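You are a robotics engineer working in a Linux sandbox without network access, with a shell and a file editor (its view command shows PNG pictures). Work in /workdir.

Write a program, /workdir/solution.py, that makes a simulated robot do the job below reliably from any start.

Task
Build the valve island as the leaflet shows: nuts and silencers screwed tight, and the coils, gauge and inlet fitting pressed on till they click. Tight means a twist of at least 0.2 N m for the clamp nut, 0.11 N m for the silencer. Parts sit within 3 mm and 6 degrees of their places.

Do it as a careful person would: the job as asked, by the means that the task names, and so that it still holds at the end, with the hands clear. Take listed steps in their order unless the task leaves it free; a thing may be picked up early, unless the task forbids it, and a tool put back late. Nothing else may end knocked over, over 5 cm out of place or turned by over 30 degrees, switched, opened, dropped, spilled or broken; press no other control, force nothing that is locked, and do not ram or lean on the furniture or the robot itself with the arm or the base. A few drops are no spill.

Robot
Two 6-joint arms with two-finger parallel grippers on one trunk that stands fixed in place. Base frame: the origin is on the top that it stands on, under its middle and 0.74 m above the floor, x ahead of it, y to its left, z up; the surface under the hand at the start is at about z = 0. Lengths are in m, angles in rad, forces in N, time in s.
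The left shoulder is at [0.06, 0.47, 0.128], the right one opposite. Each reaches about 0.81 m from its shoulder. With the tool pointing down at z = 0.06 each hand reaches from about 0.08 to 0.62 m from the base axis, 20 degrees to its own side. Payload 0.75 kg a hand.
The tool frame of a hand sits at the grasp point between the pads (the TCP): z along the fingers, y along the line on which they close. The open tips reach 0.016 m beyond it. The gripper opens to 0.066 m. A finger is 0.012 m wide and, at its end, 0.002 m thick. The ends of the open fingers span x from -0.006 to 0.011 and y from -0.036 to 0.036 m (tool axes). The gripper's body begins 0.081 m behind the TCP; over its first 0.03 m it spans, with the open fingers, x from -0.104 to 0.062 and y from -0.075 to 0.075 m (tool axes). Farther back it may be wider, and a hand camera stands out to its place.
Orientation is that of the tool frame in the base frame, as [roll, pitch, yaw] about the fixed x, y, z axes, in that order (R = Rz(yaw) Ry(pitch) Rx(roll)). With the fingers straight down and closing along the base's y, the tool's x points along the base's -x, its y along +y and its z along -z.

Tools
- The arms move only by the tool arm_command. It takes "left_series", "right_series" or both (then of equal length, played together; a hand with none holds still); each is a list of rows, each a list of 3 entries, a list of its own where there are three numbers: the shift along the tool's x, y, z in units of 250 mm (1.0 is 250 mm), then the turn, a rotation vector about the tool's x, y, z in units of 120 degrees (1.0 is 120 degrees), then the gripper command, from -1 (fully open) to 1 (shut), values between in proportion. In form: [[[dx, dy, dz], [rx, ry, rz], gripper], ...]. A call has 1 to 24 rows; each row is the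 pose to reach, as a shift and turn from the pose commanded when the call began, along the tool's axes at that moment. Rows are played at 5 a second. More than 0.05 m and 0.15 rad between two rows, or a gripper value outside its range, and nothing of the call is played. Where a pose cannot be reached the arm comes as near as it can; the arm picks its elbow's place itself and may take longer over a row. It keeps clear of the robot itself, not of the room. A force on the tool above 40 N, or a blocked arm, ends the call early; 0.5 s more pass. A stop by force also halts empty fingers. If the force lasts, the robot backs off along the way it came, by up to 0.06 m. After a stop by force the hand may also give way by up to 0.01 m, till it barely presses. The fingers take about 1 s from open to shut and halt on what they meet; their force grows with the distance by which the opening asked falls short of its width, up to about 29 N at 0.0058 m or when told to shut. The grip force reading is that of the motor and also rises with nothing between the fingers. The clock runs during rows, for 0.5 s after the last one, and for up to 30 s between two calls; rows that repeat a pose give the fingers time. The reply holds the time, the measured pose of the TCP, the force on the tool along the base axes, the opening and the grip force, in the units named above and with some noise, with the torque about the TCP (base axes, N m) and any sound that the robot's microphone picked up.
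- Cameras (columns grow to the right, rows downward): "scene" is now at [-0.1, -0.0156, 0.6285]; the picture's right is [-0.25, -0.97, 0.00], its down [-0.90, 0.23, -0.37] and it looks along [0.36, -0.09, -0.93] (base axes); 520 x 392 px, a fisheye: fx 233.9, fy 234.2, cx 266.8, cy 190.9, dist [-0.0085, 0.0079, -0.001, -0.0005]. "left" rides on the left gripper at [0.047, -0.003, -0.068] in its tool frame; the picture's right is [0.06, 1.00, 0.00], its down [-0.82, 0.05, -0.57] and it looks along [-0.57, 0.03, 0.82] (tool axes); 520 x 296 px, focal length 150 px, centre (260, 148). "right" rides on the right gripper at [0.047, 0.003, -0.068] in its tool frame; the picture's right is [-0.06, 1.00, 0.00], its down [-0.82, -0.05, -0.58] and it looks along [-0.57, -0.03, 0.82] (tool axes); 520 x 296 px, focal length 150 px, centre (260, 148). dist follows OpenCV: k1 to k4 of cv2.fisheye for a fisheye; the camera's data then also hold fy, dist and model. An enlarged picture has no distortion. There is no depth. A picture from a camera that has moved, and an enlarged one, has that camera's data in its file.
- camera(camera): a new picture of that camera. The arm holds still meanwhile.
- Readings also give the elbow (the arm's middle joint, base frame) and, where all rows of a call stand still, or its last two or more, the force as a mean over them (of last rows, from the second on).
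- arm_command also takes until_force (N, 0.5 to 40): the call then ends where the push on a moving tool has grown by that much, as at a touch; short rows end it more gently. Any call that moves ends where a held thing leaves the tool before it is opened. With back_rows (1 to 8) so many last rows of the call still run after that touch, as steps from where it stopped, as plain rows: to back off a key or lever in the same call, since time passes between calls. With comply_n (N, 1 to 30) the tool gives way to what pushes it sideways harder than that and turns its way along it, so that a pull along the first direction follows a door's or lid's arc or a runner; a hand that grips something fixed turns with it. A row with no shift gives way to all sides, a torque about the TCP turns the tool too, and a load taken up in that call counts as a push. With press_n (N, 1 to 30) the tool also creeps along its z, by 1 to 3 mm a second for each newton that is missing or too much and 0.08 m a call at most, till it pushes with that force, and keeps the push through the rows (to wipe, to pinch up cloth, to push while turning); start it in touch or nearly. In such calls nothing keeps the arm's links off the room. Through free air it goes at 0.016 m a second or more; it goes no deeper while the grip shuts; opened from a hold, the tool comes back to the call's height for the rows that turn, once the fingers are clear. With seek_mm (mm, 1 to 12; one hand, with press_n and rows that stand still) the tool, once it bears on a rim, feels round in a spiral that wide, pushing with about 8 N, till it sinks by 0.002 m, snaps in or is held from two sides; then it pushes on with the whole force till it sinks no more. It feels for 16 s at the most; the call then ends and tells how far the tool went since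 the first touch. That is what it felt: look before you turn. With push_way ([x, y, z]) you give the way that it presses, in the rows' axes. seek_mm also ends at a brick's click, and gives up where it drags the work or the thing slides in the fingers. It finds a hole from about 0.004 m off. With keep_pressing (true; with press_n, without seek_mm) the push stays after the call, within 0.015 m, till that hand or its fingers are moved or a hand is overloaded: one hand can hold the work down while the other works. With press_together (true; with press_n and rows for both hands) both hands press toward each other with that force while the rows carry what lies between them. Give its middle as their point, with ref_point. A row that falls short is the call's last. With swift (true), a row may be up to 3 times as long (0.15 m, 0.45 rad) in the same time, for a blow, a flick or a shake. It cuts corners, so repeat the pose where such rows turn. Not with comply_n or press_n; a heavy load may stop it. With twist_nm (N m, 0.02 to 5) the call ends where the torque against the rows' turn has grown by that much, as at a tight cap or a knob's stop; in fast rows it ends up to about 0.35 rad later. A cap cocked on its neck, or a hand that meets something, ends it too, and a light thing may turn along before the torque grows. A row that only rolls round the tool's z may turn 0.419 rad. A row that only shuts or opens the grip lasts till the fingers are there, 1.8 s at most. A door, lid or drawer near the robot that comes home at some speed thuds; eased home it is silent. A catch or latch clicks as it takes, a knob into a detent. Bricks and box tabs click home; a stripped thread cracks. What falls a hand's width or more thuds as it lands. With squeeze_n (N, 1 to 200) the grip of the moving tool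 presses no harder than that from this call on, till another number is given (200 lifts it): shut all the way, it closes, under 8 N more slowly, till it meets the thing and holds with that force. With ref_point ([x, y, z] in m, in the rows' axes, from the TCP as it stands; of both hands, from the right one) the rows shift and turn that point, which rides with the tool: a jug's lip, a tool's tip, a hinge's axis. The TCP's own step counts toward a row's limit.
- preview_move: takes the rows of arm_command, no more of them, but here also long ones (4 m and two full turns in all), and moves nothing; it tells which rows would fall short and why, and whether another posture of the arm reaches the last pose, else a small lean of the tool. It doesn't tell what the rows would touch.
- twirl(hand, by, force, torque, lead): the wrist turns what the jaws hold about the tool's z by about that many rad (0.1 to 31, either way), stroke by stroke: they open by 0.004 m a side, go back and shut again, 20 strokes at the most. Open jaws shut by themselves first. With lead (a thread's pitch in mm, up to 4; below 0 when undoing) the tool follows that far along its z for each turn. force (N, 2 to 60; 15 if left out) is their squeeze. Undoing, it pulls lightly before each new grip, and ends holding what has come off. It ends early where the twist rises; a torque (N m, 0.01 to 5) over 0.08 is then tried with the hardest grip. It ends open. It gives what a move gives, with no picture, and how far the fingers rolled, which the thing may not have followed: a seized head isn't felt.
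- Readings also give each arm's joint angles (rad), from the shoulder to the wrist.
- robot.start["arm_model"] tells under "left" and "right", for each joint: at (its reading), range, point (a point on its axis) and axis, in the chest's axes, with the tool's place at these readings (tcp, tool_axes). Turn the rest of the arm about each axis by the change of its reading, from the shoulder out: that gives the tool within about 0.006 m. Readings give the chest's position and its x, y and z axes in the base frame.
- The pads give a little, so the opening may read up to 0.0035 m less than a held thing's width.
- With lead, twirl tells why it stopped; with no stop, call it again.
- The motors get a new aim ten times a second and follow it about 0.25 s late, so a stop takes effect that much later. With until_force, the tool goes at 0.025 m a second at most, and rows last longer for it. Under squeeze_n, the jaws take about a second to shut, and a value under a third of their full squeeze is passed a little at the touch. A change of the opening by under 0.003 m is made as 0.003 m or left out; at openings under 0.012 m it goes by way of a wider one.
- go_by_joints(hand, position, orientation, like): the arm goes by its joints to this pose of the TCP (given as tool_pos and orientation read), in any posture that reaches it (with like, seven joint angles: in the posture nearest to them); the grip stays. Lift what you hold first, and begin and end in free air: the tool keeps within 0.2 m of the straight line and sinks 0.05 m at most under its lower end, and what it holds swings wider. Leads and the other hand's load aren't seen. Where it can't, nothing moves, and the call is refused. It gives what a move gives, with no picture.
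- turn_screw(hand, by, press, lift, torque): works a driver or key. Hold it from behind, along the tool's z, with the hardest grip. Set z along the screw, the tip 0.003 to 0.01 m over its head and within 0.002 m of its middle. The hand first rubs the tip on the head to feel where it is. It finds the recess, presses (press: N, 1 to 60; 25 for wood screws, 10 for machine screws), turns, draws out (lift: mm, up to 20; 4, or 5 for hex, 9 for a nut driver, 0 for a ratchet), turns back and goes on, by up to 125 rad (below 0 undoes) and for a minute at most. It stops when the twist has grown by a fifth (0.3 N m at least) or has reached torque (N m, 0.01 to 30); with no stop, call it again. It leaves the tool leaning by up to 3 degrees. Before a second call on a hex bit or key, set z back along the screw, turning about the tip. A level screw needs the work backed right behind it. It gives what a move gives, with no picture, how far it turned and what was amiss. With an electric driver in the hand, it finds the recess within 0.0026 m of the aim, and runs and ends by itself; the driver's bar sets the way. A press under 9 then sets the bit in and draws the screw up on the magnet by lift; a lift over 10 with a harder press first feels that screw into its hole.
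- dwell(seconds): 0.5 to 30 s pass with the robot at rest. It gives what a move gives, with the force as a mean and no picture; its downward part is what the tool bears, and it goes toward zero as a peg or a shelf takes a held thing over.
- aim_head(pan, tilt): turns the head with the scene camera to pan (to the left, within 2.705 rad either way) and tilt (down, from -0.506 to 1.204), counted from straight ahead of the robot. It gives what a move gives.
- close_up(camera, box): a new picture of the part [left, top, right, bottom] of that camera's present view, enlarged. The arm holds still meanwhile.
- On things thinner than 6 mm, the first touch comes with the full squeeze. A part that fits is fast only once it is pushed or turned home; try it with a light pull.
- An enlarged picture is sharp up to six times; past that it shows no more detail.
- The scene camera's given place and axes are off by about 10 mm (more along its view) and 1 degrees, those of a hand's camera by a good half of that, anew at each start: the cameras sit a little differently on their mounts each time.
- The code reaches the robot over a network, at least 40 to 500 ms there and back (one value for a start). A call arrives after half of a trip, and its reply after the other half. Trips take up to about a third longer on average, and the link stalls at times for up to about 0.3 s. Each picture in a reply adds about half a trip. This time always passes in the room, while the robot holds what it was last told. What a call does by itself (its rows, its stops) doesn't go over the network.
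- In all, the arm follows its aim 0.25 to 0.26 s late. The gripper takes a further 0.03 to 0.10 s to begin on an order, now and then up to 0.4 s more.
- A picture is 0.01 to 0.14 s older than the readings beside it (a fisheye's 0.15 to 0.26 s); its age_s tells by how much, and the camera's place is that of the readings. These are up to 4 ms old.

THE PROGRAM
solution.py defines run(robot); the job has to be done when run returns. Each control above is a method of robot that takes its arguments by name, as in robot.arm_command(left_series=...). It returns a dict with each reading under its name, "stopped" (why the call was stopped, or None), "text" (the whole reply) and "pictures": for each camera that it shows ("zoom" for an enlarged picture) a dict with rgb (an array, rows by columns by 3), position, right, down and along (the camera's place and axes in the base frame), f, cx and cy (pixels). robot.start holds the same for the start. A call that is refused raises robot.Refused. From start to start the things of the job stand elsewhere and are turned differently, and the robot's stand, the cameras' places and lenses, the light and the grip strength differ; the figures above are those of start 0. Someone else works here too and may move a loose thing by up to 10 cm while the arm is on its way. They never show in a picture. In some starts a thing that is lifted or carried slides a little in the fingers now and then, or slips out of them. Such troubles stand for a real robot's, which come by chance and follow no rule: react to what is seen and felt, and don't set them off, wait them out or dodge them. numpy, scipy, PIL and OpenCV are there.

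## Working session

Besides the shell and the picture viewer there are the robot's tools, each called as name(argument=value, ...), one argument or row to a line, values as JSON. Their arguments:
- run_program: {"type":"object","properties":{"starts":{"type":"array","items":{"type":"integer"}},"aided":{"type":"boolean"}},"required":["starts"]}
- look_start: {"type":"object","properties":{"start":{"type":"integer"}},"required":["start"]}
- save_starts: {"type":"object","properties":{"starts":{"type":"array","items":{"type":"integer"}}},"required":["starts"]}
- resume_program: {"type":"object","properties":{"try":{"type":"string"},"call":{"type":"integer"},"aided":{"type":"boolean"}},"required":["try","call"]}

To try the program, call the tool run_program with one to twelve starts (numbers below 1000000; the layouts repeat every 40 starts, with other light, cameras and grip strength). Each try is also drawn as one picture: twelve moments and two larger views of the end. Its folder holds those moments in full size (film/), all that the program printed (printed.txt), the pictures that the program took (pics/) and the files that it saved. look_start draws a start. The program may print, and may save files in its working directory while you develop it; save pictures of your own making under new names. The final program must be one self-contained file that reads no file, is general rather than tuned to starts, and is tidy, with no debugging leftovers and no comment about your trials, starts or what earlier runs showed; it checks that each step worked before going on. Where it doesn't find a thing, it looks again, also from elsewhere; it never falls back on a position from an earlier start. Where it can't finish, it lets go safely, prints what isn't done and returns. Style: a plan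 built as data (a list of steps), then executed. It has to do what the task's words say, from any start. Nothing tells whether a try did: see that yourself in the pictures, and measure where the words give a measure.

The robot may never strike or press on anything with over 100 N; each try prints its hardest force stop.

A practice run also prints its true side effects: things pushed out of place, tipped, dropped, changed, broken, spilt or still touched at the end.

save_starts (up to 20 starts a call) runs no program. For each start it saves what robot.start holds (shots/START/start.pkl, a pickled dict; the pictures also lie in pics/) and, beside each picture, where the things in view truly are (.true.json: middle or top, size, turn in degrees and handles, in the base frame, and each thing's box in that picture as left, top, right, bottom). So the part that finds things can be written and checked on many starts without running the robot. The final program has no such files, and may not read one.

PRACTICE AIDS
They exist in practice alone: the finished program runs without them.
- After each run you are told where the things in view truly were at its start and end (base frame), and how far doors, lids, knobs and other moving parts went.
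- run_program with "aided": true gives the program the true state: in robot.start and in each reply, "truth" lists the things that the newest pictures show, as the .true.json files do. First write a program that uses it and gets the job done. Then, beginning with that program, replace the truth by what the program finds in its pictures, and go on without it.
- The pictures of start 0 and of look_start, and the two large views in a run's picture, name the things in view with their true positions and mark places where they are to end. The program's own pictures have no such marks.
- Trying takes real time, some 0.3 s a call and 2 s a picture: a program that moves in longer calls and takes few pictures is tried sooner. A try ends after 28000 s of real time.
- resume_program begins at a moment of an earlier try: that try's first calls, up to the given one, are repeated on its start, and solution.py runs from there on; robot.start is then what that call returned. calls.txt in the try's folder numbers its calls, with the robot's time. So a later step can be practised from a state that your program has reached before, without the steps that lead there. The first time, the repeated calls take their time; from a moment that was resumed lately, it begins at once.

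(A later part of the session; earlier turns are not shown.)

```bash
cd /workdir; cat src/70_planning.py
```

```text
# ---------------------------------------------------------------- choosing holds and ways

LOOK_HEIGHT, TRAVEL_HEIGHT = 0.06, 0.12
REGRASP_COST = 6.0
MOST_SLANT = {"lay": 38 * DEG, "press": 12 * DEG, "screw": 5 * DEG, None: np.pi}
TO_CAMERA = unit(np.array([0.047, 0, -0.08]))     # from between the fingertips, in the tool's axes
FOOT_STEPS = ((0.112, 0.06), (0.1, 0.09), (0.08, 0.12), (0.06, 0.15), (0.03, 0.3))    # radius and height round a shoulder
HAND_POINTS = np.vstack([hand_corners(0.05), cuboid((-25, 28), (-50, -25, 0, 25, 50), (-78, -104)) * MM])


class Grasps:
    """All tool poses, in the frame of a part, in which the hand can hold it."""

    def __init__(self, kind):
        rows = []
        for point, axis, width, depth, cost in kind.holds:
            zero = -EZ if abs(axis[2]) < 0.5 else EX
            for y, angle in itertools.product((axis, -axis), np.arange(24) * 15 * DEG):
                z = rot(axis * angle) @ zero
                R = np.c_[np.cross(y, z), y, z]
                T = pose(R, point - R @ (0.003 * (z[2] > -0.99), 0, depth))
                if distance_to(PALM_SOLIDS, apply(inv(T), kind.corners)).min() > 0.005:
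                    rows.append((T, width, cost))
        self.T, self.width, self.cost = (np.array(column) for column in zip(*rows))

    def turned(self, U):
        other = copy.copy(self)
        other.T = U @ self.T
        return other

    def plus(self, T, width):
        other = copy.copy(self)
        other.T, other.width, other.cost = np.concatenate([self.T, [T]]), np.r_[self.width, width], np.r_[self.cost, 0]
        return other

    @property
    def slant(self):
        return np.arccos(np.clip(-self.T[:, 2, 2], -1, 1))


GRASPS = {kind: Grasps(kind) for kind in KINDS.values()}


@dataclass(eq=False)
class Spot:
    """A pose for a part, on the bench or, where it slides into place, on the manifold."""
    T: np.ndarray
    slide: float = 0.0
    final: bool = False


@dataclass
class Hop:
    """One pick and place."""
    arm: Arm
    grasp: np.ndarray
    width: float
    spot: Spot
    cost: float


@dataclass
class Hold:
    """A part in a hand, with its pose in the tool's frame and the spot that it is bound for."""
    arm: Arm
    part: Part
    T: np.ndarray
    width: float
    spot: Spot

    @property
    def load(self):
        return apply(self.T, self.part.kind.corners)

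    @property
    def pose(self):
        return self.arm.tool @ self.T

    @property
    def kept(self):
        return self.arm.opening > self.width - 4.5 * MM


class Surroundings:
    """What a hand must keep clear of."""

    def __init__(self, bench, without=None):
        self.bench, self.without = bench, without
        self.cloud = bench.cloud(without)
        self.tree = cKDTree(self.cloud)
        self.solids = np.concatenate([moved_solids(s.solid, T) for s, T in bench.members(without)])
        self.tall = np.concatenate([bench.leaflet.solid, ROBOT.solid])

    def finger_room(self, T, opening):
        """How much room the fingers have; their tips may come close to what is under them."""
        tips = apply(T, hand_corners(opening)[np.r_[0:4, 12:16]])
        if min(tips[:, 2].min(), distance_to(self.solids, tips).min()) < 0:
            return -1.0
        near = self.cloud[self.tree.query_ball_point(apply(T, (0, 0, -0.03)), 0.085)]
        local = apply(inv(shift(z=2.5 * MM) @ T), near)
        return distance_to(finger_solids(opening), local).min() if len(near) else 1.0

    def palm_room(self, T):
        near = self.cloud[self.tree.query_ball_point(apply(T, (0, 0, -0.13)), 0.14)]
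        lowest = apply(T, hand_corners(0)[24:])[:, 2].min()
        return min(lowest, distance_to(PALM_SOLIDS, apply(inv(T), near)).min() if len(near) else 1.0)

    def arm_room(self, arm, T):
        _, _, elbow, wrist = forward(arm.shoulder, inverse(arm.shoulder, T), True)
        return distance_to(self.tall, np.linspace(wrist, elbow, 6)).min() - 0.04

    def crowding(self, arm, T, width, lenient=False):
        """The cost of coming down to a pose with the fingers a little wider than the width."""
        own = own_room(np.array([T, shift(z=LOOK_HEIGHT / 2) @ T])).min()
        if own < -0.008 * lenient:
            return np.inf
        fingers = self.finger_room(T, min(width + 0.006, FULL_OPENING))
        if fingers < (0.3 if lenient else 1) * MM:
            return np.inf
        body = min(self.palm_room(T), self.palm_room(shift(z=LOOK_HEIGHT) @ T), self.arm_room(arm, T))
        if body < (0 if lenient else 0.004):
            return np.inf
        return 4 * ramp(own, 0.03, -0.008) + 1.5 * ramp(body, 0.015, 0.004) + 0.5 * ramp(fingers, 0.003, 0.001)

    def widest(self, T, width):
        """The widest useful opening for which there is room."""
        openings = [min(width + 2 * margin * MM, FULL_OPENING) for margin in (9, 7, 5, 4, 3)]
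        return next((o for o in openings if self.finger_room(T, o) > 2.5 * MM), openings[-1])

    def free_poses(self, kind):
        """Poses in which a part may be put down for a new hold; the first spots suit both arms."""
        flat = cKDTree(self.cloud[self.cloud[:, 2] < 0.2, :2])
        grid = cuboid(np.arange(0.09, 0.52, 0.01), np.arange(-0.36, 0.37, 0.01), (0,))
        far = np.max([np.linalg.norm((grid - shoulder)[:, :2], axis=1) for shoulder in SHOULDERS.values()], 0)
        merit, spots = np.minimum(flat.query(grid[:, :2])[0], kind.radius + 0.04) - 0.03 * far, []
        for limit in (0.56, 0.56, 0.58, 0.58, 0.6, 0.63, 1, 1, 1):
            at = grid[(merit - (far > limit)).argmax()]
            merit[np.linalg.norm(grid - at, axis=1) < 0.05] = -1
            for down, yaw in itertools.product(kind.rests[:3], np.arange(12) * 30 * DEG):
                T = kind.resting(down, yaw, at)
                if flat.query(apply(T, kind.cloud[::5])[:, :2])[0].min() > 0.012:
                    spots.append(T)
        return spots


def own_room(T):
    """How far a hand at these poses stays from the robot's own feet and trunk."""
    points = HAND_POINTS @ T[..., :3, :3].swapaxes(-1, -2) + T[..., None, :3, 3]
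    radius = np.hypot(points[..., 0] - SHOULDERS["left"][0], np.abs(points[..., 1]) - SHOULDERS["left"][1])
    feet = np.min([np.maximum(radius - width, points[..., 2] - top) for width, top in FOOT_STEPS], 0)
    trunk = np.hypot(points[..., 0] + 0.25 * points[..., 2], points[..., 1]) - np.where(points[..., 2] < 0.062, 0.045, 0.027)
    return np.minimum(feet, trunk).min(-1)


def reach_costs(arms, grasps, spot, finish=None):
    """For each arm and grasp, how awkward it is to hold the part at a spot, apart from the things around it."""
    T = spot.T @ grasps.T
    lean, roll = np.arccos(np.clip(-T[:, 2, 2], -1, 1)), np.abs(T[:, 2, 1])
    lowest = (T[:, 2, :3] @ hand_corners(0).T).min(1) + T[:, 2, 3] - roll * grasps.width / 2
    use = (lean < 62 * DEG) & (roll < 0.3) & (lowest > 0) & (grasps.slant <= MOST_SLANT[finish])
    T, lean, roll, costs = T[use], lean[use], roll[use], np.full((len(arms), len(use)), np.inf, np.float32)
    slope = np.arccos(np.clip(T[:, 2, :3] @ TO_CAMERA, -1, 1))
    plain = 1.2 * lean ** 2 + 0.6 * lean + 3 * roll + grasps.cost[use] / 2 + 4 * (spot.slide > 0) * ramp(slope, 0.55, 1.4)
    for row, arm in zip(costs, arms):
        row[use] = arm.effort(np.array([T, shift(z=spot.slide + 0.04) @ T])).max(0) + plain
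        if finish == "screw":
            row[use] += 0.4 * np.abs(np.nan_to_num(arm.solve(T)[:, 5]) + 2)
    return costs.ravel()


class Routes:
    """The cheapest ways on to a seat for each hold; of the spots the first are seats, the rest way stations."""

    def __init__(self, costs, seats):
        self.useful = np.flatnonzero(np.isfinite(costs).any(0))
        self.seats, table = seats, costs[:, self.useful].T.copy()
        self.levels = [(table[:, :seats].min(1), table[:, :seats].argmin(1), None)]
        stations = table[:, seats:]
        for _ in range(3 if stations.size else 0):
            onward = stations + self.levels[-1][0][:, None]
            via = stations + onward.min(0) + REGRASP_COST
            self.levels.append((via.min(1), seats + via.argmin(1), onward.argmin(0)))
        self.to_go = np.full(costs.shape[1], np.inf)
        self.to_go[self.useful] = np.min([level[0] for level in self.levels], 0)

    def chain(self, hold):
        """The (spot, hold) pairs at which the part is put down and taken up again on the way."""
        row, pairs = np.searchsorted(self.useful, hold), []
        depth = np.argmin([level[0][row] for level in self.levels])
        for _, spots, next_rows in self.levels[depth::-1]:
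            spot = spots[row]
            pairs.append((spot, self.useful[row]))
            if next_rows is not None:
                row = next_rows[spot - self.seats]
                pairs.append((spot, self.useful[row]))
        return pairs


def grasps_for(part, hold):
    """The part's grasps, with those of a round part turned to suit the way it lies or is held."""
    roll = 0.0
    if part.kind.shape.rolls and hold is not None:
        closing, fingers = inv(hold.T)[:2, 1:3].T
        roll = np.arctan2(closing[1], closing[0]) + np.pi * (closing[0] * fingers[1] < closing[1] * fingers[0])
    elif part.kind.shape.rolls and abs(part.T[2, 2]) < 0.98:
        roll = np.arctan2(part.T[2, 0], -part.T[2, 1])
    grasps = GRASPS[part.kind].turned(spin(roll))
    return (grasps if hold is None else grasps.plus(inv(hold.T), hold.width)), roll


def plan_hop(arms, bench, part, step, banned=(), earlier=None, hold=None):
    """The first pick and place on the best way that takes a part, which may be in a hand already, to its seat."""
    (grasps, roll), around, seat = grasps_for(part, hold), Surroundings(bench, part), bench.manifold @ step.T
    count, here = len(grasps.T), Spot(part.T)
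    spots = [Spot(seat @ S, step.slide * MM, True) for S in part.kind.symmetries]
    seats, costs = len(spots), np.array([reach_costs(arms, grasps, spot, step.finish) for spot in spots])
    picks, checked, favoured = reach_costs(arms, grasps, here), set(), np.zeros(len(arms) * count, bool)
    if earlier is not None:
        alike = np.einsum("nij,ij->n", grasps.T[:, :3, :3], earlier.grasp[:3, :3]) > 2.9
        favoured = np.concatenate([alike & (arm is earlier.arm) for arm in arms])
        picks += 2.5 * ~favoured
    if hold is not None:
        present = (arms.index(hold.arm) + 1) * count - 1
        picks[:], picks[present] = np.inf, 0
        checked.add((None, present))

    def surcharge(index, column):
        """What obstacles and earlier mishaps add to the cost of a hold at a spot; it is charged once."""
        if (index, column) in checked:
            return 0.0
        checked.add((index, column))
        arm, k = arms[column // count], column % count
        T = (here if index is None else spots[index]).T @ grasps.T[k]
        refused = sum(who is arm and gap(T, U)[0] < 0.02 and gap(T, U)[1] < 20 * DEG for who, U in banned)
        return 8 * refused + around.crowding(arm, T, grasps.width[k], index is None and favoured[column])

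    routes, direct = Routes(costs, seats), True
    while True:
        column = (picks + routes.to_go).argmin()
        total = picks[column] + routes.to_go[column]
        if direct and total > REGRASP_COST:
            stations = [Spot(T @ spin(-roll)) for T in around.free_poses(part.kind)]
            stations += [Spot(seat @ spin(k * 15 * DEG), step.slide * MM) for k in range(24 * step.in_port)]
            spots, direct = spots + stations, False
            costs = np.vstack([costs] + [reach_costs(arms, grasps, s) + 1.5 * (s.slide == 0) for s in stations])
            routes = Routes(costs, seats)
        elif not np.isfinite(total):
            raise Setback(f"no hand can bring the {part.kind.name} to its place")
        elif (None, column) not in checked:
            picks[column] += surcharge(None, column)
        else:
            chain = routes.chain(column)
            extras = [surcharge(*pair) for pair in chain]
            if sum(extras) < 0.3:
                arm, k = divmod(column, count)
                DEV.say("hop", part.kind.name, arms[arm].side, "cost", total, "legs", len(chain) // 2 + 1, "slant", grasps.slant[k] / DEG, "checked", len(checked), DEV.mmdeg(part.T), "->", DEV.mmdeg(spots[chain[0][0]].T))  #dev
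                return Hop(arms[arm], grasps.T[k], grasps.width[k], spots[chain[0][0]], total)
            for pair, extra in zip(chain, extras):
                costs[pair] += extra
            routes = Routes(costs, seats)


def safe_way(arm, bench, goal, load):
    """Joint readings that lead up, across and down to a pose; load holds points that ride with the tool."""
    points = np.vstack([hand_corners(FULL_OPENING), load])

    def raised(T):
        T = shift(z=max(0.0, TRAVEL_HEIGHT - apply(T, points)[:, 2].min())) @ T
        for _ in range(25):
            outward = unit((T[:3, 3] - arm.shoulder) * (1, 1, 0))
            if np.isnan(arm.solve(T)).any() or arm.solve(T)[2] < 0.45:
                T = pose(rot(np.cross(outward, EZ) * 3 * DEG) @ T[:3, :3], T[:3, 3] + EZ * MM)
            elif distance_to(bench.leaflet.solid, apply(T, points)).min() < 0.012:
                T = shift(*(0.01 * EZ - 0.012 * outward)) @ T
            else:
                break
        return T

    start = arm.tool
    if norm((start - goal)[:2, 3]) < 0.015 and gap(start, goal)[1] < 12 * DEG:
        return arm.straight(start, goal)
    up, down = raised(start), raised(goal)
    a, b = arm.solve(up), arm.solve(down)
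    count = int(max(np.abs(b - a).max() / 0.3, gap(up, down)[0] / 0.085)) + 1
    across = [arm.solve(raised(arm.tool_at(a + (b - a) * k / count))) for k in range(1, count + 1)]
    if np.isnan(across).any():
        raise Setback(f"there is no way there for the {arm.side} arm")
    return arm.straight(start, up) + across + (arm.straight(down, goal) if gap(down, goal)[0] > MM else [])
```

```bash
cd /workdir; cat src/80_observer.py
```

```text
# ---------------------------------------------------------------- looking around

HEAD_TILT = 1.1
SURVEY_TILES = [(xs, (y - 0.2, y + 0.2)) for xs in ((-0.04, 0.35), (0.32, 0.74)) for y in (0.19, -0.19, 0.57, -0.57)]
STUDY_VIEWS = (     # how far from the manifold's middle, lean, roll, opening
    (0.03, -0.2, 0.0, 0.066), (0.05, 0.1, 1.0, 0.066), (0.06, -0.1, -1.3, 0.03),
    (0.08, 0.15, -2.2, 0.066), (-0.04, 0.3, 0.0, 0.045), (0.0, -0.2, 2.0, 0.03))
NO_LOAD = np.zeros((0, 3))


def fisheye_pixels(picture, points):
    local = apply(inv(camera_pose(picture)), points)
    radius = np.hypot(local[:, 0], local[:, 1]) + 1e-9
    angle = np.arctan2(radius, local[:, 2])
    angle = angle * np.polyval([*picture["dist"][::-1], 1], angle ** 2)
    return local[:, :2] * (angle / radius)[:, None] * (picture["f"], picture["fy"]) + (picture["cx"], picture["cy"])


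class Observer:
    """Keeps the picture of the bench up to date."""

    def __init__(self, robot):
        self.link = Link(robot)
        self.arms = [Arm(self.link, side) for side in SHOULDERS]
        self.bench = Bench()
        self.head_correction = np.eye(4)

    def park(self, arm):
        T = pose(pointing_down(0), arm.shoulder + (0.22, 0, 0.21))
        if gap(arm.tool, T)[0] > 0.04:
            known = self.bench.manifold is not None
            arm.run(safe_way(arm, self.bench, T, NO_LOAD) if known else [arm.solve(T)])

    def travel(self, arm, T, load=NO_LOAD):
        for other in self.arms:
            if other is not arm:
                self.park(other)
        arm.run(safe_way(arm, self.bench, T, load), hold=1)
        if gap(arm.tool, T)[0] > 3 * MM:
            arm.line(T, hold=1)
        if gap(arm.tool, T)[0] > 12 * MM:
            raise Setback(f"the {arm.side} arm does not get there")

    def head_views(self):
        for arm in self.arms:
            self.park(arm)
        self.link.call("aim_head", pan=0.0, tilt=HEAD_TILT)
        whole, views = self.link.picture("scene"), []
        limit = np.array(whole["rgb"].shape[1::-1])
        for xs, ys in SURVEY_TILES:
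            uv = fisheye_pixels(whole, cuboid(xs, ys, (0,)))
            picture = self.link.picture("scene", (*np.maximum(uv.min(0), 0), *np.minimum(uv.max(0), limit)))
            views.append(View.of(picture, self.link.gains["scene"], camera_pose(picture)))
        return views

    def prepare(self):
        views = self.head_views()
        seen = self.bench.find_fixtures(plan_view(views))
        if seen is None:
            raise Setback("the manifold is not in sight")
        self.bench.find_leaflet(plan_view(views))
        for arm in self.arms:
            self.study(arm)
        self.head_correction = self.bench.manifold @ inv(seen)
        self.survey(views)

    def survey(self, views=None):
        """Brings the list of loose parts up to date from the head camera."""
        bench = self.bench
        plan = plan_view([view.at(self.head_correction @ view.T) for view in views or self.head_views()])
        bench.strays = []
        bench.loose = [part for part in bench.loose if self.still_there(plan, part)]
        bench.strays = bench.find_parts(plan, plan, [piece for arm in self.arms for piece in arm.pieces()])
        DEV.show("survey", plan, Shape.union(bench.members()), Fit(np.eye(4), len(bench.loose)))  #dev
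        DEV.say("survey", [(p.kind.name, round(float(p.score), 2)) for p in bench.loose if p.score < .6], "missing", [k.name for k, n in bench.missing().items() if n > 0], "strays", np.round(bench.strays, 3).tolist())  #dev

    def still_there(self, plan, part):
        kind = part.kind
        blockers = self.bench.solids(part.middle, 0.07 + kind.radius, part)
        fit = locate([plan], kind.shape, kind.centre, [part.T], 0.012, grain_for(kind), ON_SUPPORT, blockers, 1, 1.2)
        return fit.score > LEAST_SCORE

    def search(self, kind, last_seen):
        """Looks for a missing part with the head, then from close by: at likely places first, then all over."""
        bench = self.bench
        self.survey()
        behind = apply(bench.manifold, cuboid((-0.32, -0.1, 0.1, 0.32), (0.05 * np.sign(bench.manifold[0, 1]),), (0,)))
        everywhere = sorted(cuboid((0.08, 0.24, 0.4, 0.56), np.linspace(-0.64, 0.64, 9), (0,)), key=lambda p: norm(p - last_seen))
        for place in [*bench.strays, last_seen, *behind, *everywhere]:
            if any(part.kind is kind for part in bench.loose):
                return
            self.inspect(place * (1, 1, 0))
        bench.refuted = []

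    def inspect(self, place):
        """Looks for the missing parts around a place with a hand's camera."""
        bench, around = self.bench, Surroundings(self.bench)
        choices = [(arm, self.view_pose(arm, place, lean, roll, 0.24), abs(lean) + 0.3 * abs(roll))
                   for arm in self.arms for lean in (-0.4, 0, 0.3, 0.6) for roll in (0, -1.5, 1.5)]
        costs = [cost + arm.effort(T) + 5 * norm(arm.shoulder - T[:3, 3]) for arm, T, cost in choices]
        for arm, T, _ in (choices[k] for k in np.argsort(costs) if np.isfinite(costs[k])):
            if min(around.palm_room(T), around.arm_room(arm, T), around.finger_room(T, FULL_OPENING)) > 0.02:
                arm.grip = FULL_OPENING
                self.travel(arm, T)
                view = arm.look(ball(place, 0.1))
                bench.strays = [stray for stray in bench.strays if norm(stray - place) > 0.03]
                bench.find_parts(plan_view([view]), view, arm.pieces()[:2])
                DEV.show("inspect", view, Shape.union(bench.members()), Fit(np.eye(4), len(bench.loose)))  #dev
                return

    @staticmethod
    def view_pose(arm, spot, lean, roll, height):
        """A tool pose, within reach if possible, in which the camera sees a spot from a height above it."""
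        outward = unit((spot - arm.shoulder) * (1, 1, 0))
        R = pointing_down(np.arctan2(outward[1], outward[0]), lean) @ rot(EZ * roll)
        sight = R @ unit(arm.mount()[:3, 2] + 2.5 * EZ)
        T = pose(R, spot + sight * height / sight[2] - R @ arm.mount()[:3, 3])
        while not np.isfinite(arm.effort(T)) and norm((T[:3, 3] - arm.shoulder)[:2]) > 0.3:
            T = shift(*(-0.02 * outward)) @ T
        return T

    def study(self, arm):
        """Looks at the manifold from several sides to learn how the arm and its camera truly stand."""
        for along, lean, roll, opening in STUDY_VIEWS:
            spot = self.bench.manifold[:3, 3] + unit(arm.shoulder * EY) * along
            arm.grip = opening
            arm.run([arm.solve(self.view_pose(arm, spot, lean, roll, 0.215))], hold=4)
            self.learn(arm, arm.look())
        arm.grip = FULL_OPENING
        self.park(arm)

    def learn(self, arm, view):
        arm.study_fingers(view)
        fit = search_island(view, self.bench.island(), self.bench.manifold, arm.fingers())
        DEV.show("study", view, MANIFOLD, fit, arm.fingers())  #dev
        if fit.edges > 0.72 and fit.seen > 300:
            arm.note(view, fit, np.zeros(3))
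        self.bench.manifold = calibrate(self.arms, self.bench.manifold)

    def sight_island(self, arm, view, near, blockers):
        """The manifold's pose as this hand's camera has it, most exact near a point."""
        T, shape = self.bench.manifold, self.bench.island()
        pivot, blockers = apply(inv(T), near), np.concatenate([blockers, arm.fingers()])
        spread = [0.003] * 3 + [0.5 * DEG] * 3
        fit = refine([view], shape, arm.drift @ T, (3, 2.2, 1.4, 0.9, 0.6), spread, blockers, pivot, T)
        if fit.edges < 0.7:
            starts = [shift(*step) @ T for step in ball(np.zeros(3), 4 * MM)]
            fits = [refine([view], shape, U, (4, 3, 2, 1.2, 0.7), spread, blockers, pivot, T) for U in starts]
            fit = max(fits + [fit], key=lambda f: f.edges)
        DEV.show("island", view, shape, fit, blockers)  #dev
        DEV.say("island", fit.edges, fit.seen, (apply(fit.T, pivot) - near) / MM, rotvec(fit.T @ inv(T)) / DEG)  #dev
        if fit.edges < 0.45:
            raise Setback("the manifold is not seen well enough")
        arm.drift = fit.T @ inv(T)
        return fit.T

    def sight_part(self, arm, view, part):
        """Finds a loose part again close to where it should be."""
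        kind, middle = part.kind, part.middle
        blockers = np.concatenate([self.bench.solids(middle, 0.12 + kind.radius, part), arm.fingers()])
        spread = [0.02, 0.02, 3 * MM, 2 * DEG, 2 * DEG, 1]
        poses = [shift(*middle) @ spin(k * 8 * DEG) @ shift(*-middle) @ part.T for k in (0, -1, 1)]
        fit = locate([view], kind.shape, kind.centre, poses, 0.014, grain_for(kind), spread, blockers, 3)
        for search, enough in ((locate_resting, 0.8), (locate_tumbled, 0.7)):
            if fit.score < enough and (search is locate_resting or fit.score > 0.3):
                other = search([view], kind, view.project(middle), kind.lowest(part.T), 0.02, blockers)
                fit = other if other.score > fit.score + 0.02 else fit
        fit.T = read_dial(view, kind, kind.nearest(fit.T, part.T))
        DEV.show(kind.name, view, kind.shape, fit, blockers)  #dev
        DEV.say("part", kind.name, fit.score, (apply(fit.T, kind.centre) - middle) / MM, "low", kind.lowest(fit.T) / MM)  #dev
        return fit

    def sight_held(self, arm, view, hold):
        """Measures anew how the part sits between the fingers."""
        kind, view, fingers = hold.part.kind, view.at(arm.mount()), finger_solids(arm.opening + 0.001)
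        spread, pivot = [4 * MM, 1 * MM, 4 * MM, 2 * DEG, 6 * DEG, 4 * DEG], apply(inv(hold.T), EZ * 0.008)
        fit = refine([view], kind.shape, hold.T, (2.5, 1.8, 1.2, 0.8, 0.5, 0.4), spread, fingers, pivot)
        if fit.score < 0.82:
            sight = unit(apply(hold.T, pivot) - view.eye)
            poses = [shift(*(sight * depth + EZ * 0.008)) @ spin(turn * DEG, EY) @ shift(z=-0.008) @ hold.T
                     for depth in (-0.005, 0, 0.005) for turn in range(-30, 31, 6)]
            other = locate([view], kind.shape, pivot, poses, 0.012, 0.7 * MM, spread, fingers, 4, 0.4, sight)
            fit = other if other.score > fit.score + 0.02 else fit
        DEV.show("held", view, kind.shape, fit, fingers)  #dev
        DEV.say("held", fit.score, (apply(fit.T, pivot) - apply(hold.T, pivot)) / MM, rotvec(fit.T @ inv(hold.T)) / DEG)  #dev
        if fit.score > 0.45:
            hold.T = read_dial(view, kind, kind.nearest(fit.T, hold.T))
        return fit.score
```

```bash
cd /workdir; cat src/85_worker.py src/90_run.py src/95_dev.py
```

```text
# ---------------------------------------------------------------- handling parts

MOST_TRIES = 14
PITCH = 1.0 * MM
STROKE_END = 2.7        # the last joint turns this far to either side when screwing


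class Worker(Observer):
    """Carries out the steps of the plan."""

    def __init__(self, robot):
        super().__init__(robot)
        self.hold = self.current = self.view = None
        self.banned = []        # (arm, tool pose) at which something went wrong
        self.last_seen = np.array([0.3, 0, 0])

    def install(self, step):
        """Brings a part to its seat, by way of new holds where needed; tells whether it is installed."""
        self.banned, self.current = [], None
        for _ in range(MOST_TRIES):
            try:
                if self.hold is None:
                    self.fetch(step)
                if self.deliver(step):
                    return True
            except Setback as setback:
                print(f"{step.part}: {setback}")
                DEV.say("SETBACK", setback)  #dev
                self.recover()
        return False

    def recover(self):
        """Notes a part that has got lost, and lifts the hands off whatever they are at."""
        if self.hold is not None and not self.hold.kept:
            self.last_seen, self.hold = self.hold.pose[:3, 3], None
        for arm in self.arms:
            try:
                if self.hold is None and arm.opening < 0.005:
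                    arm.set_grip(0.02)
                if arm.tool[2, 3] < TRAVEL_HEIGHT:
                    arm.line(shift(z=0.04) @ arm.tool, 0.3, free=False)
            except Setback as setback:
                print(setback)

    # -- picking up

    def fetch(self, step):
        if not any(part.kind is step.kind for part in self.bench.loose):
            self.search(step.kind, self.last_seen)
        rightward = self.bench.manifold[:3, 0]
        parts = sorted((p for p in self.bench.loose if p.kind is step.kind), key=lambda p: (p is not self.current, p.middle @ rightward))
        problem = Setback(f"no {step.part} is to be found")
        for part in parts:
            try:
                hop = plan_hop(self.arms, self.bench, part, step, self.banned)
            except Setback as setback:
                problem = setback
                continue
            self.current, self.last_seen = part, part.middle
            return self.pick(part, *self.approach(part, step, hop))
        for part in parts:
            self.bench.loose.remove(part)
            self.inspect(part.middle * (1, 1, 0))
        raise problem

    def approach(self, part, step, hop):
        """Brings a hand over the part and looks; returns the plan and the tool pose for the grasp."""
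        for _ in range(4):
            arm = hop.arm
            arm.grip = FULL_OPENING
            try:
                self.travel(arm, shift(z=LOOK_HEIGHT) @ part.T @ hop.grasp)
            except Setback:
                self.banned.append((arm, part.T @ hop.grasp))
                raise
            fit = self.sight_part(arm, arm.look(ball(part.middle, part.kind.radius + 0.018)), part)
            if fit.score < LEAST_SCORE:
                self.bench.loose.remove(part)
                self.bench.refuted.append((part.kind, part.middle))
                raise Setback(f"the {part.kind.name} is not where it was")
            part.T = shift(z=part.kind.lowest(part.T) - part.kind.lowest(fit.T)) @ fit.T
            hop = plan_hop(self.arms, self.bench, part, step, self.banned, hop)
            T = fit.T @ hop.grasp
            distance, angle = gap(shift(z=LOOK_HEIGHT) @ T, arm.tool)
            if hop.arm is arm and distance < 0.025 and angle < 25 * DEG:
                return hop, T
        raise Setback(f"no steady view of the {part.kind.name}")

    def pick(self, part, hop, T):
        arm, name = hop.arm, part.kind.name
        self.banned.append((arm, T))
        arm.grip = Surroundings(self.bench, part).widest(part.T @ hop.grasp, hop.width)
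        high, low = shift(z=0.045) @ T, shift(z=0.022) @ T
        arm.run(arm.straight(arm.tool, high) + arm.straight(high, low)[1:], 0.4, hold=1)
        arm.settle(low, across=0.8 * MM, along=3 * MM, yaw=1.5 * DEG, tries=1)
        arm.line(T, 0.2, hold=1)
        DEV.say("at grasp", DEV.mmdeg(inv(T) @ arm.tool))  #dev
        if (arm.tool - T)[2, 3] > 1.2 * MM:
            arm.line(T, 0.1, hold=1)
            DEV.say("at grasp", DEV.mmdeg(inv(T) @ arm.tool))  #dev
        if (arm.tool - T)[2, 3] > 3 * MM:
            raise Setback(f"the fingers did not get down beside the {name}")
        held = inv(arm.tool) @ T @ inv(hop.grasp)
        arm.set_grip(0.0)
        DEV.say("gripped", arm.opening / MM, hop.width / MM, self.link.readings[arm.side + "_gripper_force"])  #dev
        if not -4.5 * MM < arm.opening - hop.width < 3.5 * MM:
            arm.set_grip(max(arm.opening, hop.width) + 0.008)
            raise Setback(f"the fingers did not close on the {name}")
        held[1, 3] = inv(hop.grasp)[1, 3]
        self.banned.pop()
        self.bench.loose.remove(part)
        self.hold, self.link.sounds = Hold(arm, part, held, hop.width, hop.spot), ""

    # -- bringing

    def deliver(self, step):
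        """Takes the held part to its seat or to a place for a new hold; tells whether it is installed."""
        hold, spot = self.hold, self.hold.spot
        if spot is not None and spot.final and step.in_port and self.stands_in(spot):
            seat = self.turn_in_port(spot, step)
        else:
            spot = self.carry(step)
            seat = self.insert(spot, step) if spot.slide else self.put_down(spot)
        if spot.final:
            getattr(self, step.finish)(step, seat)
        self.release()
        if spot.final:
            self.confirm(hold.arm, hold.part, step)
        return spot.final

    def goal_for(self, T):
        """The tool pose that gives the held part this pose."""
        return T @ inv(self.hold.T)

    def check_hold(self):
        if not self.hold.kept:
            raise Setback(f"the {self.hold.part.kind.name} has slipped out of the fingers")

    def carry(self, step):
        """Brings the held part over its spot; where it has shifted in the fingers, over one that suits the new hold."""
        hold, arm = self.hold, self.hold.arm
        for _ in range(3):
            if hold.spot is None:
                hold.spot = plan_hop(self.arms, self.bench, hold.part, step, self.banned, hold=hold).spot
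            spot, before, hold.spot = hold.spot, hold.T, None
            self.travel(arm, self.goal_for(shift(z=spot.slide + 0.02) @ spot.T), hold.load)
            self.check_hold()
            self.view = self.look_at_load(spot)
            distance, angle = gap(self.goal_for(spot.T), spot.T @ inv(before))
            slant = np.arccos(np.clip(-hold.T[2, 2], -1, 1))
            if distance < 6 * MM and angle < 8 * DEG and slant < MOST_SLANT[step.finish if spot.final else None]:
                break
        return spot

    def look_at_load(self, spot):
        hold = self.hold
        view = hold.arm.look(np.vstack([apply(hold.pose, hold.part.kind.corners), ball(spot.T[:3, 3] + EZ * spot.slide, 0.045)]))
        self.sight_held(hold.arm, view, hold)
        return view

    def seat_in(self, view, spot, step):
        """The spot as this picture has it; a part whose turn does not matter keeps the turn that it has."""
        hold = self.hold
        manifold = self.sight_island(hold.arm, view, spot.T[:3, 3], moved_solids(hold.part.kind.shape.solid, hold.pose))
        seat = manifold @ inv(self.bench.manifold) @ spot.T
        if step.finish == "screw" or not spot.final:
            seat[:3, :3] = swing(hold.pose[:3, 2], seat[:3, 2]) @ hold.pose[:3, :3]
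        DEV.say("off", DEV.mmdeg(inv(seat) @ hold.pose))  #dev
        return seat

    def hover(self, seat, height):
        hold, T = self.hold, self.goal_for(shift(z=height) @ seat)
        if abs((hold.arm.tool - T)[2, 3]) > 3 * MM:
            hold.arm.line(T, 0.15, hold=4)
        n = DEV.n  #dev
        yaw = min(0.6 * MM / hold.part.kind.radius, 1.5 * DEG)
        hold.arm.settle(T, hold.T[:3, 3], across=0.65 * MM, along=3 * MM, yaw=yaw, tries=4)
        DEV.say("settled", DEV.n - n, DEV.mmdeg(inv(seat) @ hold.pose))  #dev
        self.check_hold()

    def lower(self, seat, height, pace=0.08):
        """Lowers the held part toward a height over its seat; returns the height that it got to."""
        hold = self.hold
        hold.arm.line(self.goal_for(shift(z=height) @ seat), pace, hold=1, free=False)
        DEV.say("lowered to", height / MM, DEV.mmdeg(inv(seat) @ hold.pose), self.link.readings[hold.arm.side + "_ft_force"])  #dev
        self.check_hold()
        return self.height_over(seat)

    def height_over(self, seat):
        return (self.hold.pose - seat)[2, 3]

    def push(self, force):
        """Pushes the held part straight down until the force has grown by so much; the push ends with the call."""
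        arm = self.hold.arm
        down = arm.aim[:3, :3] @ arm.tool[:3, :3].T @ -EZ
        depths = np.linspace(0, 0.012 + 0.003 * force, 20)[1:]
        if not arm.play([shift(*(down * depth)) @ arm.aim for depth in depths], until_force=force)["stopped"]:
            arm.play([shift(*(-down * depths[-1] * share)) @ arm.aim for share in (0.25, 0.5, 0.75, 1)])
        DEV.say("pushed", force, self.link.readings[arm.side + "_ft_force"], arm.tool[:3, 3] / MM)  #dev

    def feel_in(self):
        arm = self.hold.arm
        arm.play([arm.aim] * 2, press_n=8, seek_mm=4, push_way=(arm.tool[:3, :3].T @ -EZ).tolist())
        self.push(1)

    def put_down(self, spot):
        for _ in range(3):
            if self.lower(spot.T, -2.5 * MM, 0.12) < 0.5 * MM:
                break
        return spot.T

    def insert(self, spot, step):
        """Sets the held part into its port or onto its pins as far as it slides; returns its seat."""
        hold, view = self.hold, self.view
        tried = self.goal_for(spot.T)
        for attempt in range(3):
            self.hover(self.seat_in(view, spot, step), spot.slide + 3 * MM)
            seat = self.seat_in(self.look_at_load(spot), spot, step)
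            self.hover(seat, spot.slide + 3 * MM)
            self.lower(seat, spot.slide - 5 * MM)
            if self.has_entered(spot, step, seat):
                return seat
            self.feel_in()
            if self.has_entered(spot, step, seat):
                return seat
            hold.arm.line(self.goal_for(shift(z=spot.slide + 0.018) @ seat), 0.15, hold=2, free=False)
            self.check_hold()
            view = self.look_at_load(spot)
        self.banned.append((hold.arm, tried))
        raise Setback(f"the {step.part} does not go in")

    def has_entered(self, spot, step, seat):
        if step.thread:
            seat = self.seat_in(self.look_at_load(spot), spot, step)
            return norm((self.hold.pose - seat)[:2, 3]) < 1.1 * MM
        deep = spot.slide - 3 * MM
        return self.height_over(seat) < deep or self.lower(seat, spot.slide - 8 * MM) < deep

    def stands_in(self, spot):
        offset = inv(spot.T) @ self.hold.pose
        return norm(offset[:2, 3]) < 3.5 * MM and offset[2, 2] > np.cos(6 * DEG) and offset[2, 3] < spot.slide + 2 * MM

    def turn_in_port(self, spot, step):
        """For a part that stands in its port already: gives it its turn; returns its seat."""
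        hold = self.hold
        hold.spot, seat = None, pose(spot.T[:3, :3], np.r_[hold.pose[:2, 3], spot.T[2, 3]])
        if step.finish == "press":
            self.look_at_load(spot)
            T = self.goal_for(shift(z=self.height_over(seat)) @ seat)
            hold.arm.run([hold.arm.solve(T)], 0.7, hold=1, free=False)
        return seat

    # -- making fast

    def lay(self, step, seat):
        for depth in (1.5, 4, 7):
            if self.lower(seat, -depth * MM, 0.12) < 1.2 * MM:
                return
        self.push(12)
        if self.height_over(seat) > 3 * MM:
            self.banned.append((self.hold.arm, self.goal_for(seat)))
            raise Setback(f"the {step.part} does not go down to its seat")

    def press(self, step, seat):
        self.lower(seat, -1 * MM, 0.12)
        for force in (22, 30, 34):
            self.push(force)
            if "snap" in self.link.sounds or "click" in self.link.sounds:
                return
        if self.height_over(seat) > 3 * MM or not self.is_fast():
            raise Setback(f"the {step.part} did not click")

    def is_fast(self):
        """Tries the held part with a light pull."""
        arm = self.hold.arm
        aim, height = arm.aim, arm.tool[2, 3]
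        arm.line(shift(z=0.0065) @ arm.tool, 0.2, hold=1, free=False)
        rise = arm.tool[2, 3] - height
        DEV.say("pulled", rise / MM, self.link.readings[arm.side + "_ft_force"])  #dev
        if rise < 3 * MM:
            arm.play([aim])
        return rise < 3 * MM and self.hold.kept

    def roll(self, by, sink=0.0, most=0.4, **options):
        """Turns the hand about its own axis while it sinks by so much."""
        arm, count = self.hold.arm, int(abs(by) / most) + 1
        return arm.play([arm.aim @ spin(by * k / count) @ shift(z=sink * k / count) for k in range(1, count + 1)], **options)

    def screw(self, step, seat):
        hold, arm = self.hold, self.hold.arm
        axis, turned = (hold.pose @ shift(z=(inv(hold.T)[2, 3])))[:3, 3], 0.0
        for stroke in range(18):
            start = arm.joints[5]
            by = STROKE_END - start
            stopped = self.roll(by, PITCH * by / (2 * np.pi), twist_nm=step.torque)["stopped"]
            turned += arm.joints[5] - start
            self.log("turned", turned, seat)  #dev
            if stopped and self.tighten(step, seat):
                return
            if stroke == 0 and not self.is_fast():
                raise Setback(f"the thread of the {step.part} has not caught")
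            arm.set_grip(hold.width + 0.012)
            error = axis - EZ * PITCH * turned / (2 * np.pi) - arm.tool[:3, 3]
            arm.play([shift(*(0.7 * error)) @ arm.aim])
            self.roll(-STROKE_END - arm.joints[5])
            self.log("back", turned, seat)  #dev
            arm.set_grip(0.0)
            self.check_hold()
        raise Setback(f"the {step.part} does not get tight")

    def log(self, tag, turned, seat):  #dev
        arm = self.hold.arm; r = self.link.readings  #dev
        DEV.say(tag, turned, (arm.tool - seat)[:3, 3] / MM, "j6", arm.joints[5], "lag", (arm.joints_of(arm.aim) - arm.joints)[5] * 1e3, "tq", float(np.dot(r[arm.side + "_wrist_torque"], arm.read[:3, 2])), r[arm.side + "_ft_force"], arm.opening / MM)  #dev

    def tighten(self, step, seat):
        """Turns on in small steps until the twist is well above the least that counts as tight."""
        arm, twists = self.hold.arm, [0.0]
        while len(twists) < 12 and arm.joints[5] < 2.95:
            arm.play([arm.aim @ spin(0.02)] * 2)
            twists.append(arm.twist)
            self.log("tighten", 0, seat)  #dev
            if min(twists[-2:]) > step.torque + 0.1:
                return True
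        return np.mean(twists[-5:]) > step.torque + 0.05

    def release(self):
        """Lets go and lifts the hand off."""
        hold, arm = self.hold, self.hold.arm
        hold.part.T = hold.pose
        margin = Surroundings(self.bench).widest(arm.tool, hold.width) - hold.width
        arm.set_grip(hold.width + min(margin, 0.012))
        self.bench.loose.append(hold.part)
        self.hold = None
        arm.line(shift(z=0.055) @ arm.tool, 0.3, free=False)

    def confirm(self, arm, part, step):
        """Looks whether the part sits at its place, and books it as installed."""
        kind, seat = part.kind, self.bench.manifold @ step.T
        arm.set_grip(FULL_OPENING)
        view = arm.look(ball(apply(seat, kind.centre), min(kind.radius, 0.06) + 0.035))
        seat = self.sight_island(arm, view, seat[:3, 3], moved_solids(kind.shape.solid, part.T)) @ step.T
        fit = self.sight_part(arm, view, part)
        offset = inv(seat) @ kind.nearest(fit.T, seat)
        DEV.say("RESULT", step.part, fit.score, DEV.mmdeg(offset))  #dev
        self.bench.loose.remove(part)
        self.bench.installed.append(Part(kind, step.T))


# ---------------------------------------------------------------- the job

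def run(robot):
    worker = Worker(robot)
    worker.prepare()
    DEV.save(worker)  #dev
    work(worker)


def work(worker):
    for step in PLAN[len(worker.bench.installed):]:
        if not worker.install(step):
            print("not done:", step.part)
            break
        DEV.save(worker)  #dev
    for arm in worker.arms:
        worker.park(arm)


import re, pickle, time, os, sys, traceback
from PIL import Image
np.set_printoptions(precision=2, suppress=True, linewidth=200)
class Dev:
    def __init__(s): s.n = 0; s.clock = 0; s.ims = []; s.t0 = time.time(); s.truth = []; s.calls = []; s.f = None; s.echo = False; s.c0 = time.process_time()
    def call(s, control, arguments, reply):
        s.n += 1; s.clock = reply.get('clock', s.clock)
        if reply.get('truth'): s.truth = reply['truth']
        r = dict(reply); r['pictures'] = {k: {a: b for a, b in p.items() if a != 'rgb'} for k, p in (reply.get('pictures') or {}).items()}
        with open('calls.pkl', 'ab') as f: pickle.dump((control, arguments, r), f)
        keys = ('clock', 'left_', 'right_', 'chest', 'head')
        extra = [l for l in reply['text'].split('\n') if l.strip() and not l.startswith(keys) and 'joints allow' not in l and 'stops so far' not in l]
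        if control not in ('camera', 'close_up') and (extra or reply.get('stopped')): s.say('   >', control, {k: v for k, v in arguments.items() if 'series' not in k and k != 'push_way'}, re.sub('; the commanded pose[^|]*', '', ' | '.join(extra))[:300])
    def say(s, *a):
        a = [f'[{s.n} {s.clock:.0f}s]'] + [round(float(x), 2) if isinstance(x, (float, np.floating)) else x for x in a]
        if s.echo: print(*a)
        else:
            with open('log.txt', 'a') as f: print(*a, file=f)
    def mmdeg(s, T): x = untwist(T); return np.r_[x[:3] * 1e3, x[3:] / DEG]
    def show(s, tag, view, shape, fit, blockers=NO_SOLIDS):
        im = np.nan_to_num(view.rgb).clip(0, 255).astype(np.uint8).copy()
        edges, _ = visible(shape, fit.T, view, blockers); used, uv, n, off, st = match_edges(view, fit.T, edges, 2)
        for p, o, k in zip(view.project(apply(fit.T, used[:, :3])), off, st):
            cv2.circle(im, tuple(np.round(p * 16).astype(int).tolist()), 8, (0, 255, 0) if k > .3 and abs(o) < 1.3 else (255, 0, 0), -1, cv2.LINE_AA, 4)
        cv2.putText(im, f'{s.n} {tag} {fit.score:.2f} e{fit.edges:.2f}', (2, 14), 0, .5, (255, 255, 0))
        os.makedirs('dbg', exist_ok=True); Image.fromarray(im).save(f'dbg/{s.n:04d}_{len(s.ims):03d}_{tag.replace(" ", "_")}.jpg', quality=88); s.ims.append(tag)
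    def snap(s, tag, view):
        im = np.nan_to_num(view.rgb).clip(0, 255).astype(np.uint8).copy(); cv2.putText(im, f'{s.n} {tag}', (2, 14), 0, .5, (255, 255, 0))
        os.makedirs('dbg', exist_ok=True); Image.fromarray(im).save(f'dbg/{s.n:04d}_{len(s.ims):03d}_{tag.replace(" ", "_")}.jpg', quality=88); s.ims.append(tag)
    def keep(s, name, obj): pickle.dump(obj, open(name + '.pkl', 'wb'))
    def state(s, w):
        b = w.bench; parts = lambda ps: [(p.kind.name, p.T, p.score) for p in ps]
        return dict(n=s.n, step=getattr(s, 'step', 0), gains=w.link.gains, head=w.head_correction, manifold=b.manifold, holder=b.holder, rack=b.rack, leaflet=vars(b.leaflet), strays=b.strays, loose=parts(b.loose), installed=parts(b.installed),
                    arms=[{**{k: v for k, v in vars(a).items() if k not in ('link', 'sightings')}, 'sightings': [vars(x) for x in a.sightings]} for a in w.arms])
    def save(s, w): os.makedirs('st', exist_ok=True); s.keep(f'st/{s.n}', s.state(w)); s.say('saved', 'real', int(time.time() - s.t0), 'cpu', int(time.process_time() - s.c0))
    def load(s, robot, path):
        d = pickle.load(open(path, 'rb')); s.n = d['n']; s.step = d.get('step', len(d['installed']))
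        robot.start['pictures'] = {**{a['side']: a['lens'] for a in d['arms']}, 'scene': d['arms'][0]['lens']}
        w = Worker(robot); b = w.bench; w.link.gains = d['gains']; w.head_correction = d['head']; b.manifold, b.holder, b.rack = d['manifold'], d['holder'], d['rack']; vars(b.leaflet).update(d['leaflet']); b.strays = d.get('strays', [])
        b.loose, b.installed = ([Part(KINDS[n], T, sc) for n, T, sc in d[k]] for k in ('loose', 'installed'))
        for a, e in zip(w.arms, d['arms']): vars(a).update(e); a.sightings = [Sighting(**x) for x in e['sightings']]
        return w
DEV = Dev()
```

```bash
cd /workdir; cat w/ed.py w/lg.sh w/sh.py w/off.py w/s1.py w/dbg.py; ls runs/018_start1; ls runs/018_start1/dbg | wc -l
```

```text
def sub(path,a,b,cnt=1):
    path='/workdir/src/'+path; s=open(path).read(); assert a in s,(path,a); open(path,'w').write(s.replace(a,b) if cnt==0 else s.replace(a,b,cnt))
def between(path,a,b,new):
    path='/workdir/src/'+path; s=open(path).read(); i=s.index(a); j=s.index(b,i+1) if b else len(s); open(path,'w').write(s[:i]+new+s[j:])
#!/bin/bash
# lg.sh RUN from to [exclude regex]
awk -v a=$2 -v b=$3 '{n=substr($1,2)+0; if(n>=a&&n<=b)print}' $(ls -d /workdir/runs/$1* | head -1)/log.txt | grep -v "${4:-zzzz}" | sed 's/  */ /g; s/\[ /[/g' | cut -c1-170
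import sys,glob,re,os
from PIL import Image
# sh.py RUNPREFIX cols scale regex [from to]
run=sorted(glob.glob(f'/workdir/runs/{sys.argv[1]}*'))[0]; cols=int(sys.argv[2]); sc=float(sys.argv[3])
fs=[f for f in sorted(glob.glob(run+'/dbg/*.jpg')) if re.search(sys.argv[4],os.path.basename(f)) and (len(sys.argv)<6 or int(sys.argv[5])<=int(os.path.basename(f)[:4])<=int(sys.argv[6]))][:24]
if os.path.exists('/workdir/w/c.png'): os.remove('/workdir/w/c.png')
ims=[Image.open(f) for f in fs]; ims=[i.resize((int(i.width*sc),int(i.height*sc)),Image.LANCZOS) for i in ims]
w=max(i.width for i in ims); h=max(i.height for i in ims); W=Image.new('RGB',(w*cols,h*((len(ims)+cols-1)//cols)))
for k,i in enumerate(ims): W.paste(i,((k%cols)*w,(k//cols)*h))
W.save('/workdir/w/c.png'); print(len(ims))
exec(open('/workdir/w/lib.py').read())
import json,os
def loadpic(p):
    d=json.load(open(p[:-4]+'.json')); d['rgb']=np.array(Image.open(p).convert('RGB')); return d
def rundir(r): return sorted(glob.glob(f'/workdir/runs/{r}*'))[0]
def calls(r):
    L=[]
    with open(rundir(r)+'/calls.pkl','rb') as f:
        while True:
            try: L.append(pickle.load(f))
            except EOFError: return L
def rd(r,side): return pose(Rotation.from_euler("xyz", r[side + "_orientation"]).as_matrix(), r[side + "_tool_pos"])
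exec(open('/workdir/w/off.py').read())
DEV.echo=True
class R: start={'pictures':{}}
def mk(run,st):
    d=pickle.load(open(st,'rb')); r=R(); C=calls(run); r.start={}
    for c in C[:12]: r.start.update(c[2])
    r.start['pictures']={}
    return DEV.load(r,st)
def pics(run):
    C=[c for c in calls(run)]; fs=sorted(glob.glob(rundir(run)+'/pics/*.png')); out=[]; n=0; last={}
    P=[(i,c) for i,c in enumerate(C) if c[0] in('close_up','camera')]
    for i,c in P:
        p=list(c[2]['pictures'].values())[0]
        for f in fs:
            j=json.load(open(f[:-4]+'.json'))
            if np.allclose(j['position'],p['position'],atol=2e-4) and abs(j['f']-p['f'])<.2 and abs(j['cx']-p['cx'])<.2:
                q=dict(p); q['rgb']=np.array(Image.open(f).convert('RGB')); rd={}
                for cc in C[:i+1]: rd.update(cc[2])
                out.append((i+1,c[1]['camera'],q,rd)); break
    return out
def view_of(w,side,p,rd):
    arm=w.arms[side=='right']; w.link.readings.update(rd); arm.read=camera_pose(p)@inv(arm.stated_mount)
    return arm,View.of(p,w.link.gains[side],arm.tool@arm.mount())
from PIL import Image
import pickle,glob,time,sys
np.set_printoptions(precision=2,suppress=True,linewidth=170)
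def draw(view,items,scale=1,blockers=NO_SOLIDS):
    im=np.nan_to_num(cv2.resize(view.rgb,None,fx=scale,fy=scale,interpolation=cv2.INTER_CUBIC)).clip(0,255).astype(np.uint8).copy()
    for shape,T in items:
        edges,_=visible(shape,T,view,blockers); used,uv,n,off,st=match_edges(view,T,edges,2)
        for p,o,s in zip(view.project(apply(T,used[:,:3])),off,st):
            cv2.circle(im,tuple(np.round(((p+.5)*scale-.5)*16).astype(int)),10,(0,255,0) if s>.3 and abs(o)<1.2 else (255,0,0),-1,cv2.LINE_AA,4)
    return im
def sheet(ims,cols,path='/workdir/w/c.png',labels=None):
    h=max(i.shape[0] for i in ims); w=max(i.shape[1] for i in ims); W=np.zeros((h*((len(ims)+cols-1)//cols),w*cols,3),np.uint8)
    for k,i in enumerate(ims):
        y,x=(k//cols)*h,(k%cols)*w; W[y:y+i.shape[0],x:x+i.shape[1]]=i
        if labels: cv2.putText(W,labels[k],(x+2,y+11),0,.4,(255,255,0))
    Image.fromarray(W).save(path)
def mmdeg(T): x=untwist(T); return np.r_[x[:3]*1e3,x[3:]/DEG]
DEV.echo=True
import os
if os.path.exists('/workdir/w/c.png'): os.remove('/workdir/w/c.png')
calls.pkl
calls.txt
dbg
film
film.png
log.txt
pics
printed.txt
solution.py
st
166
```

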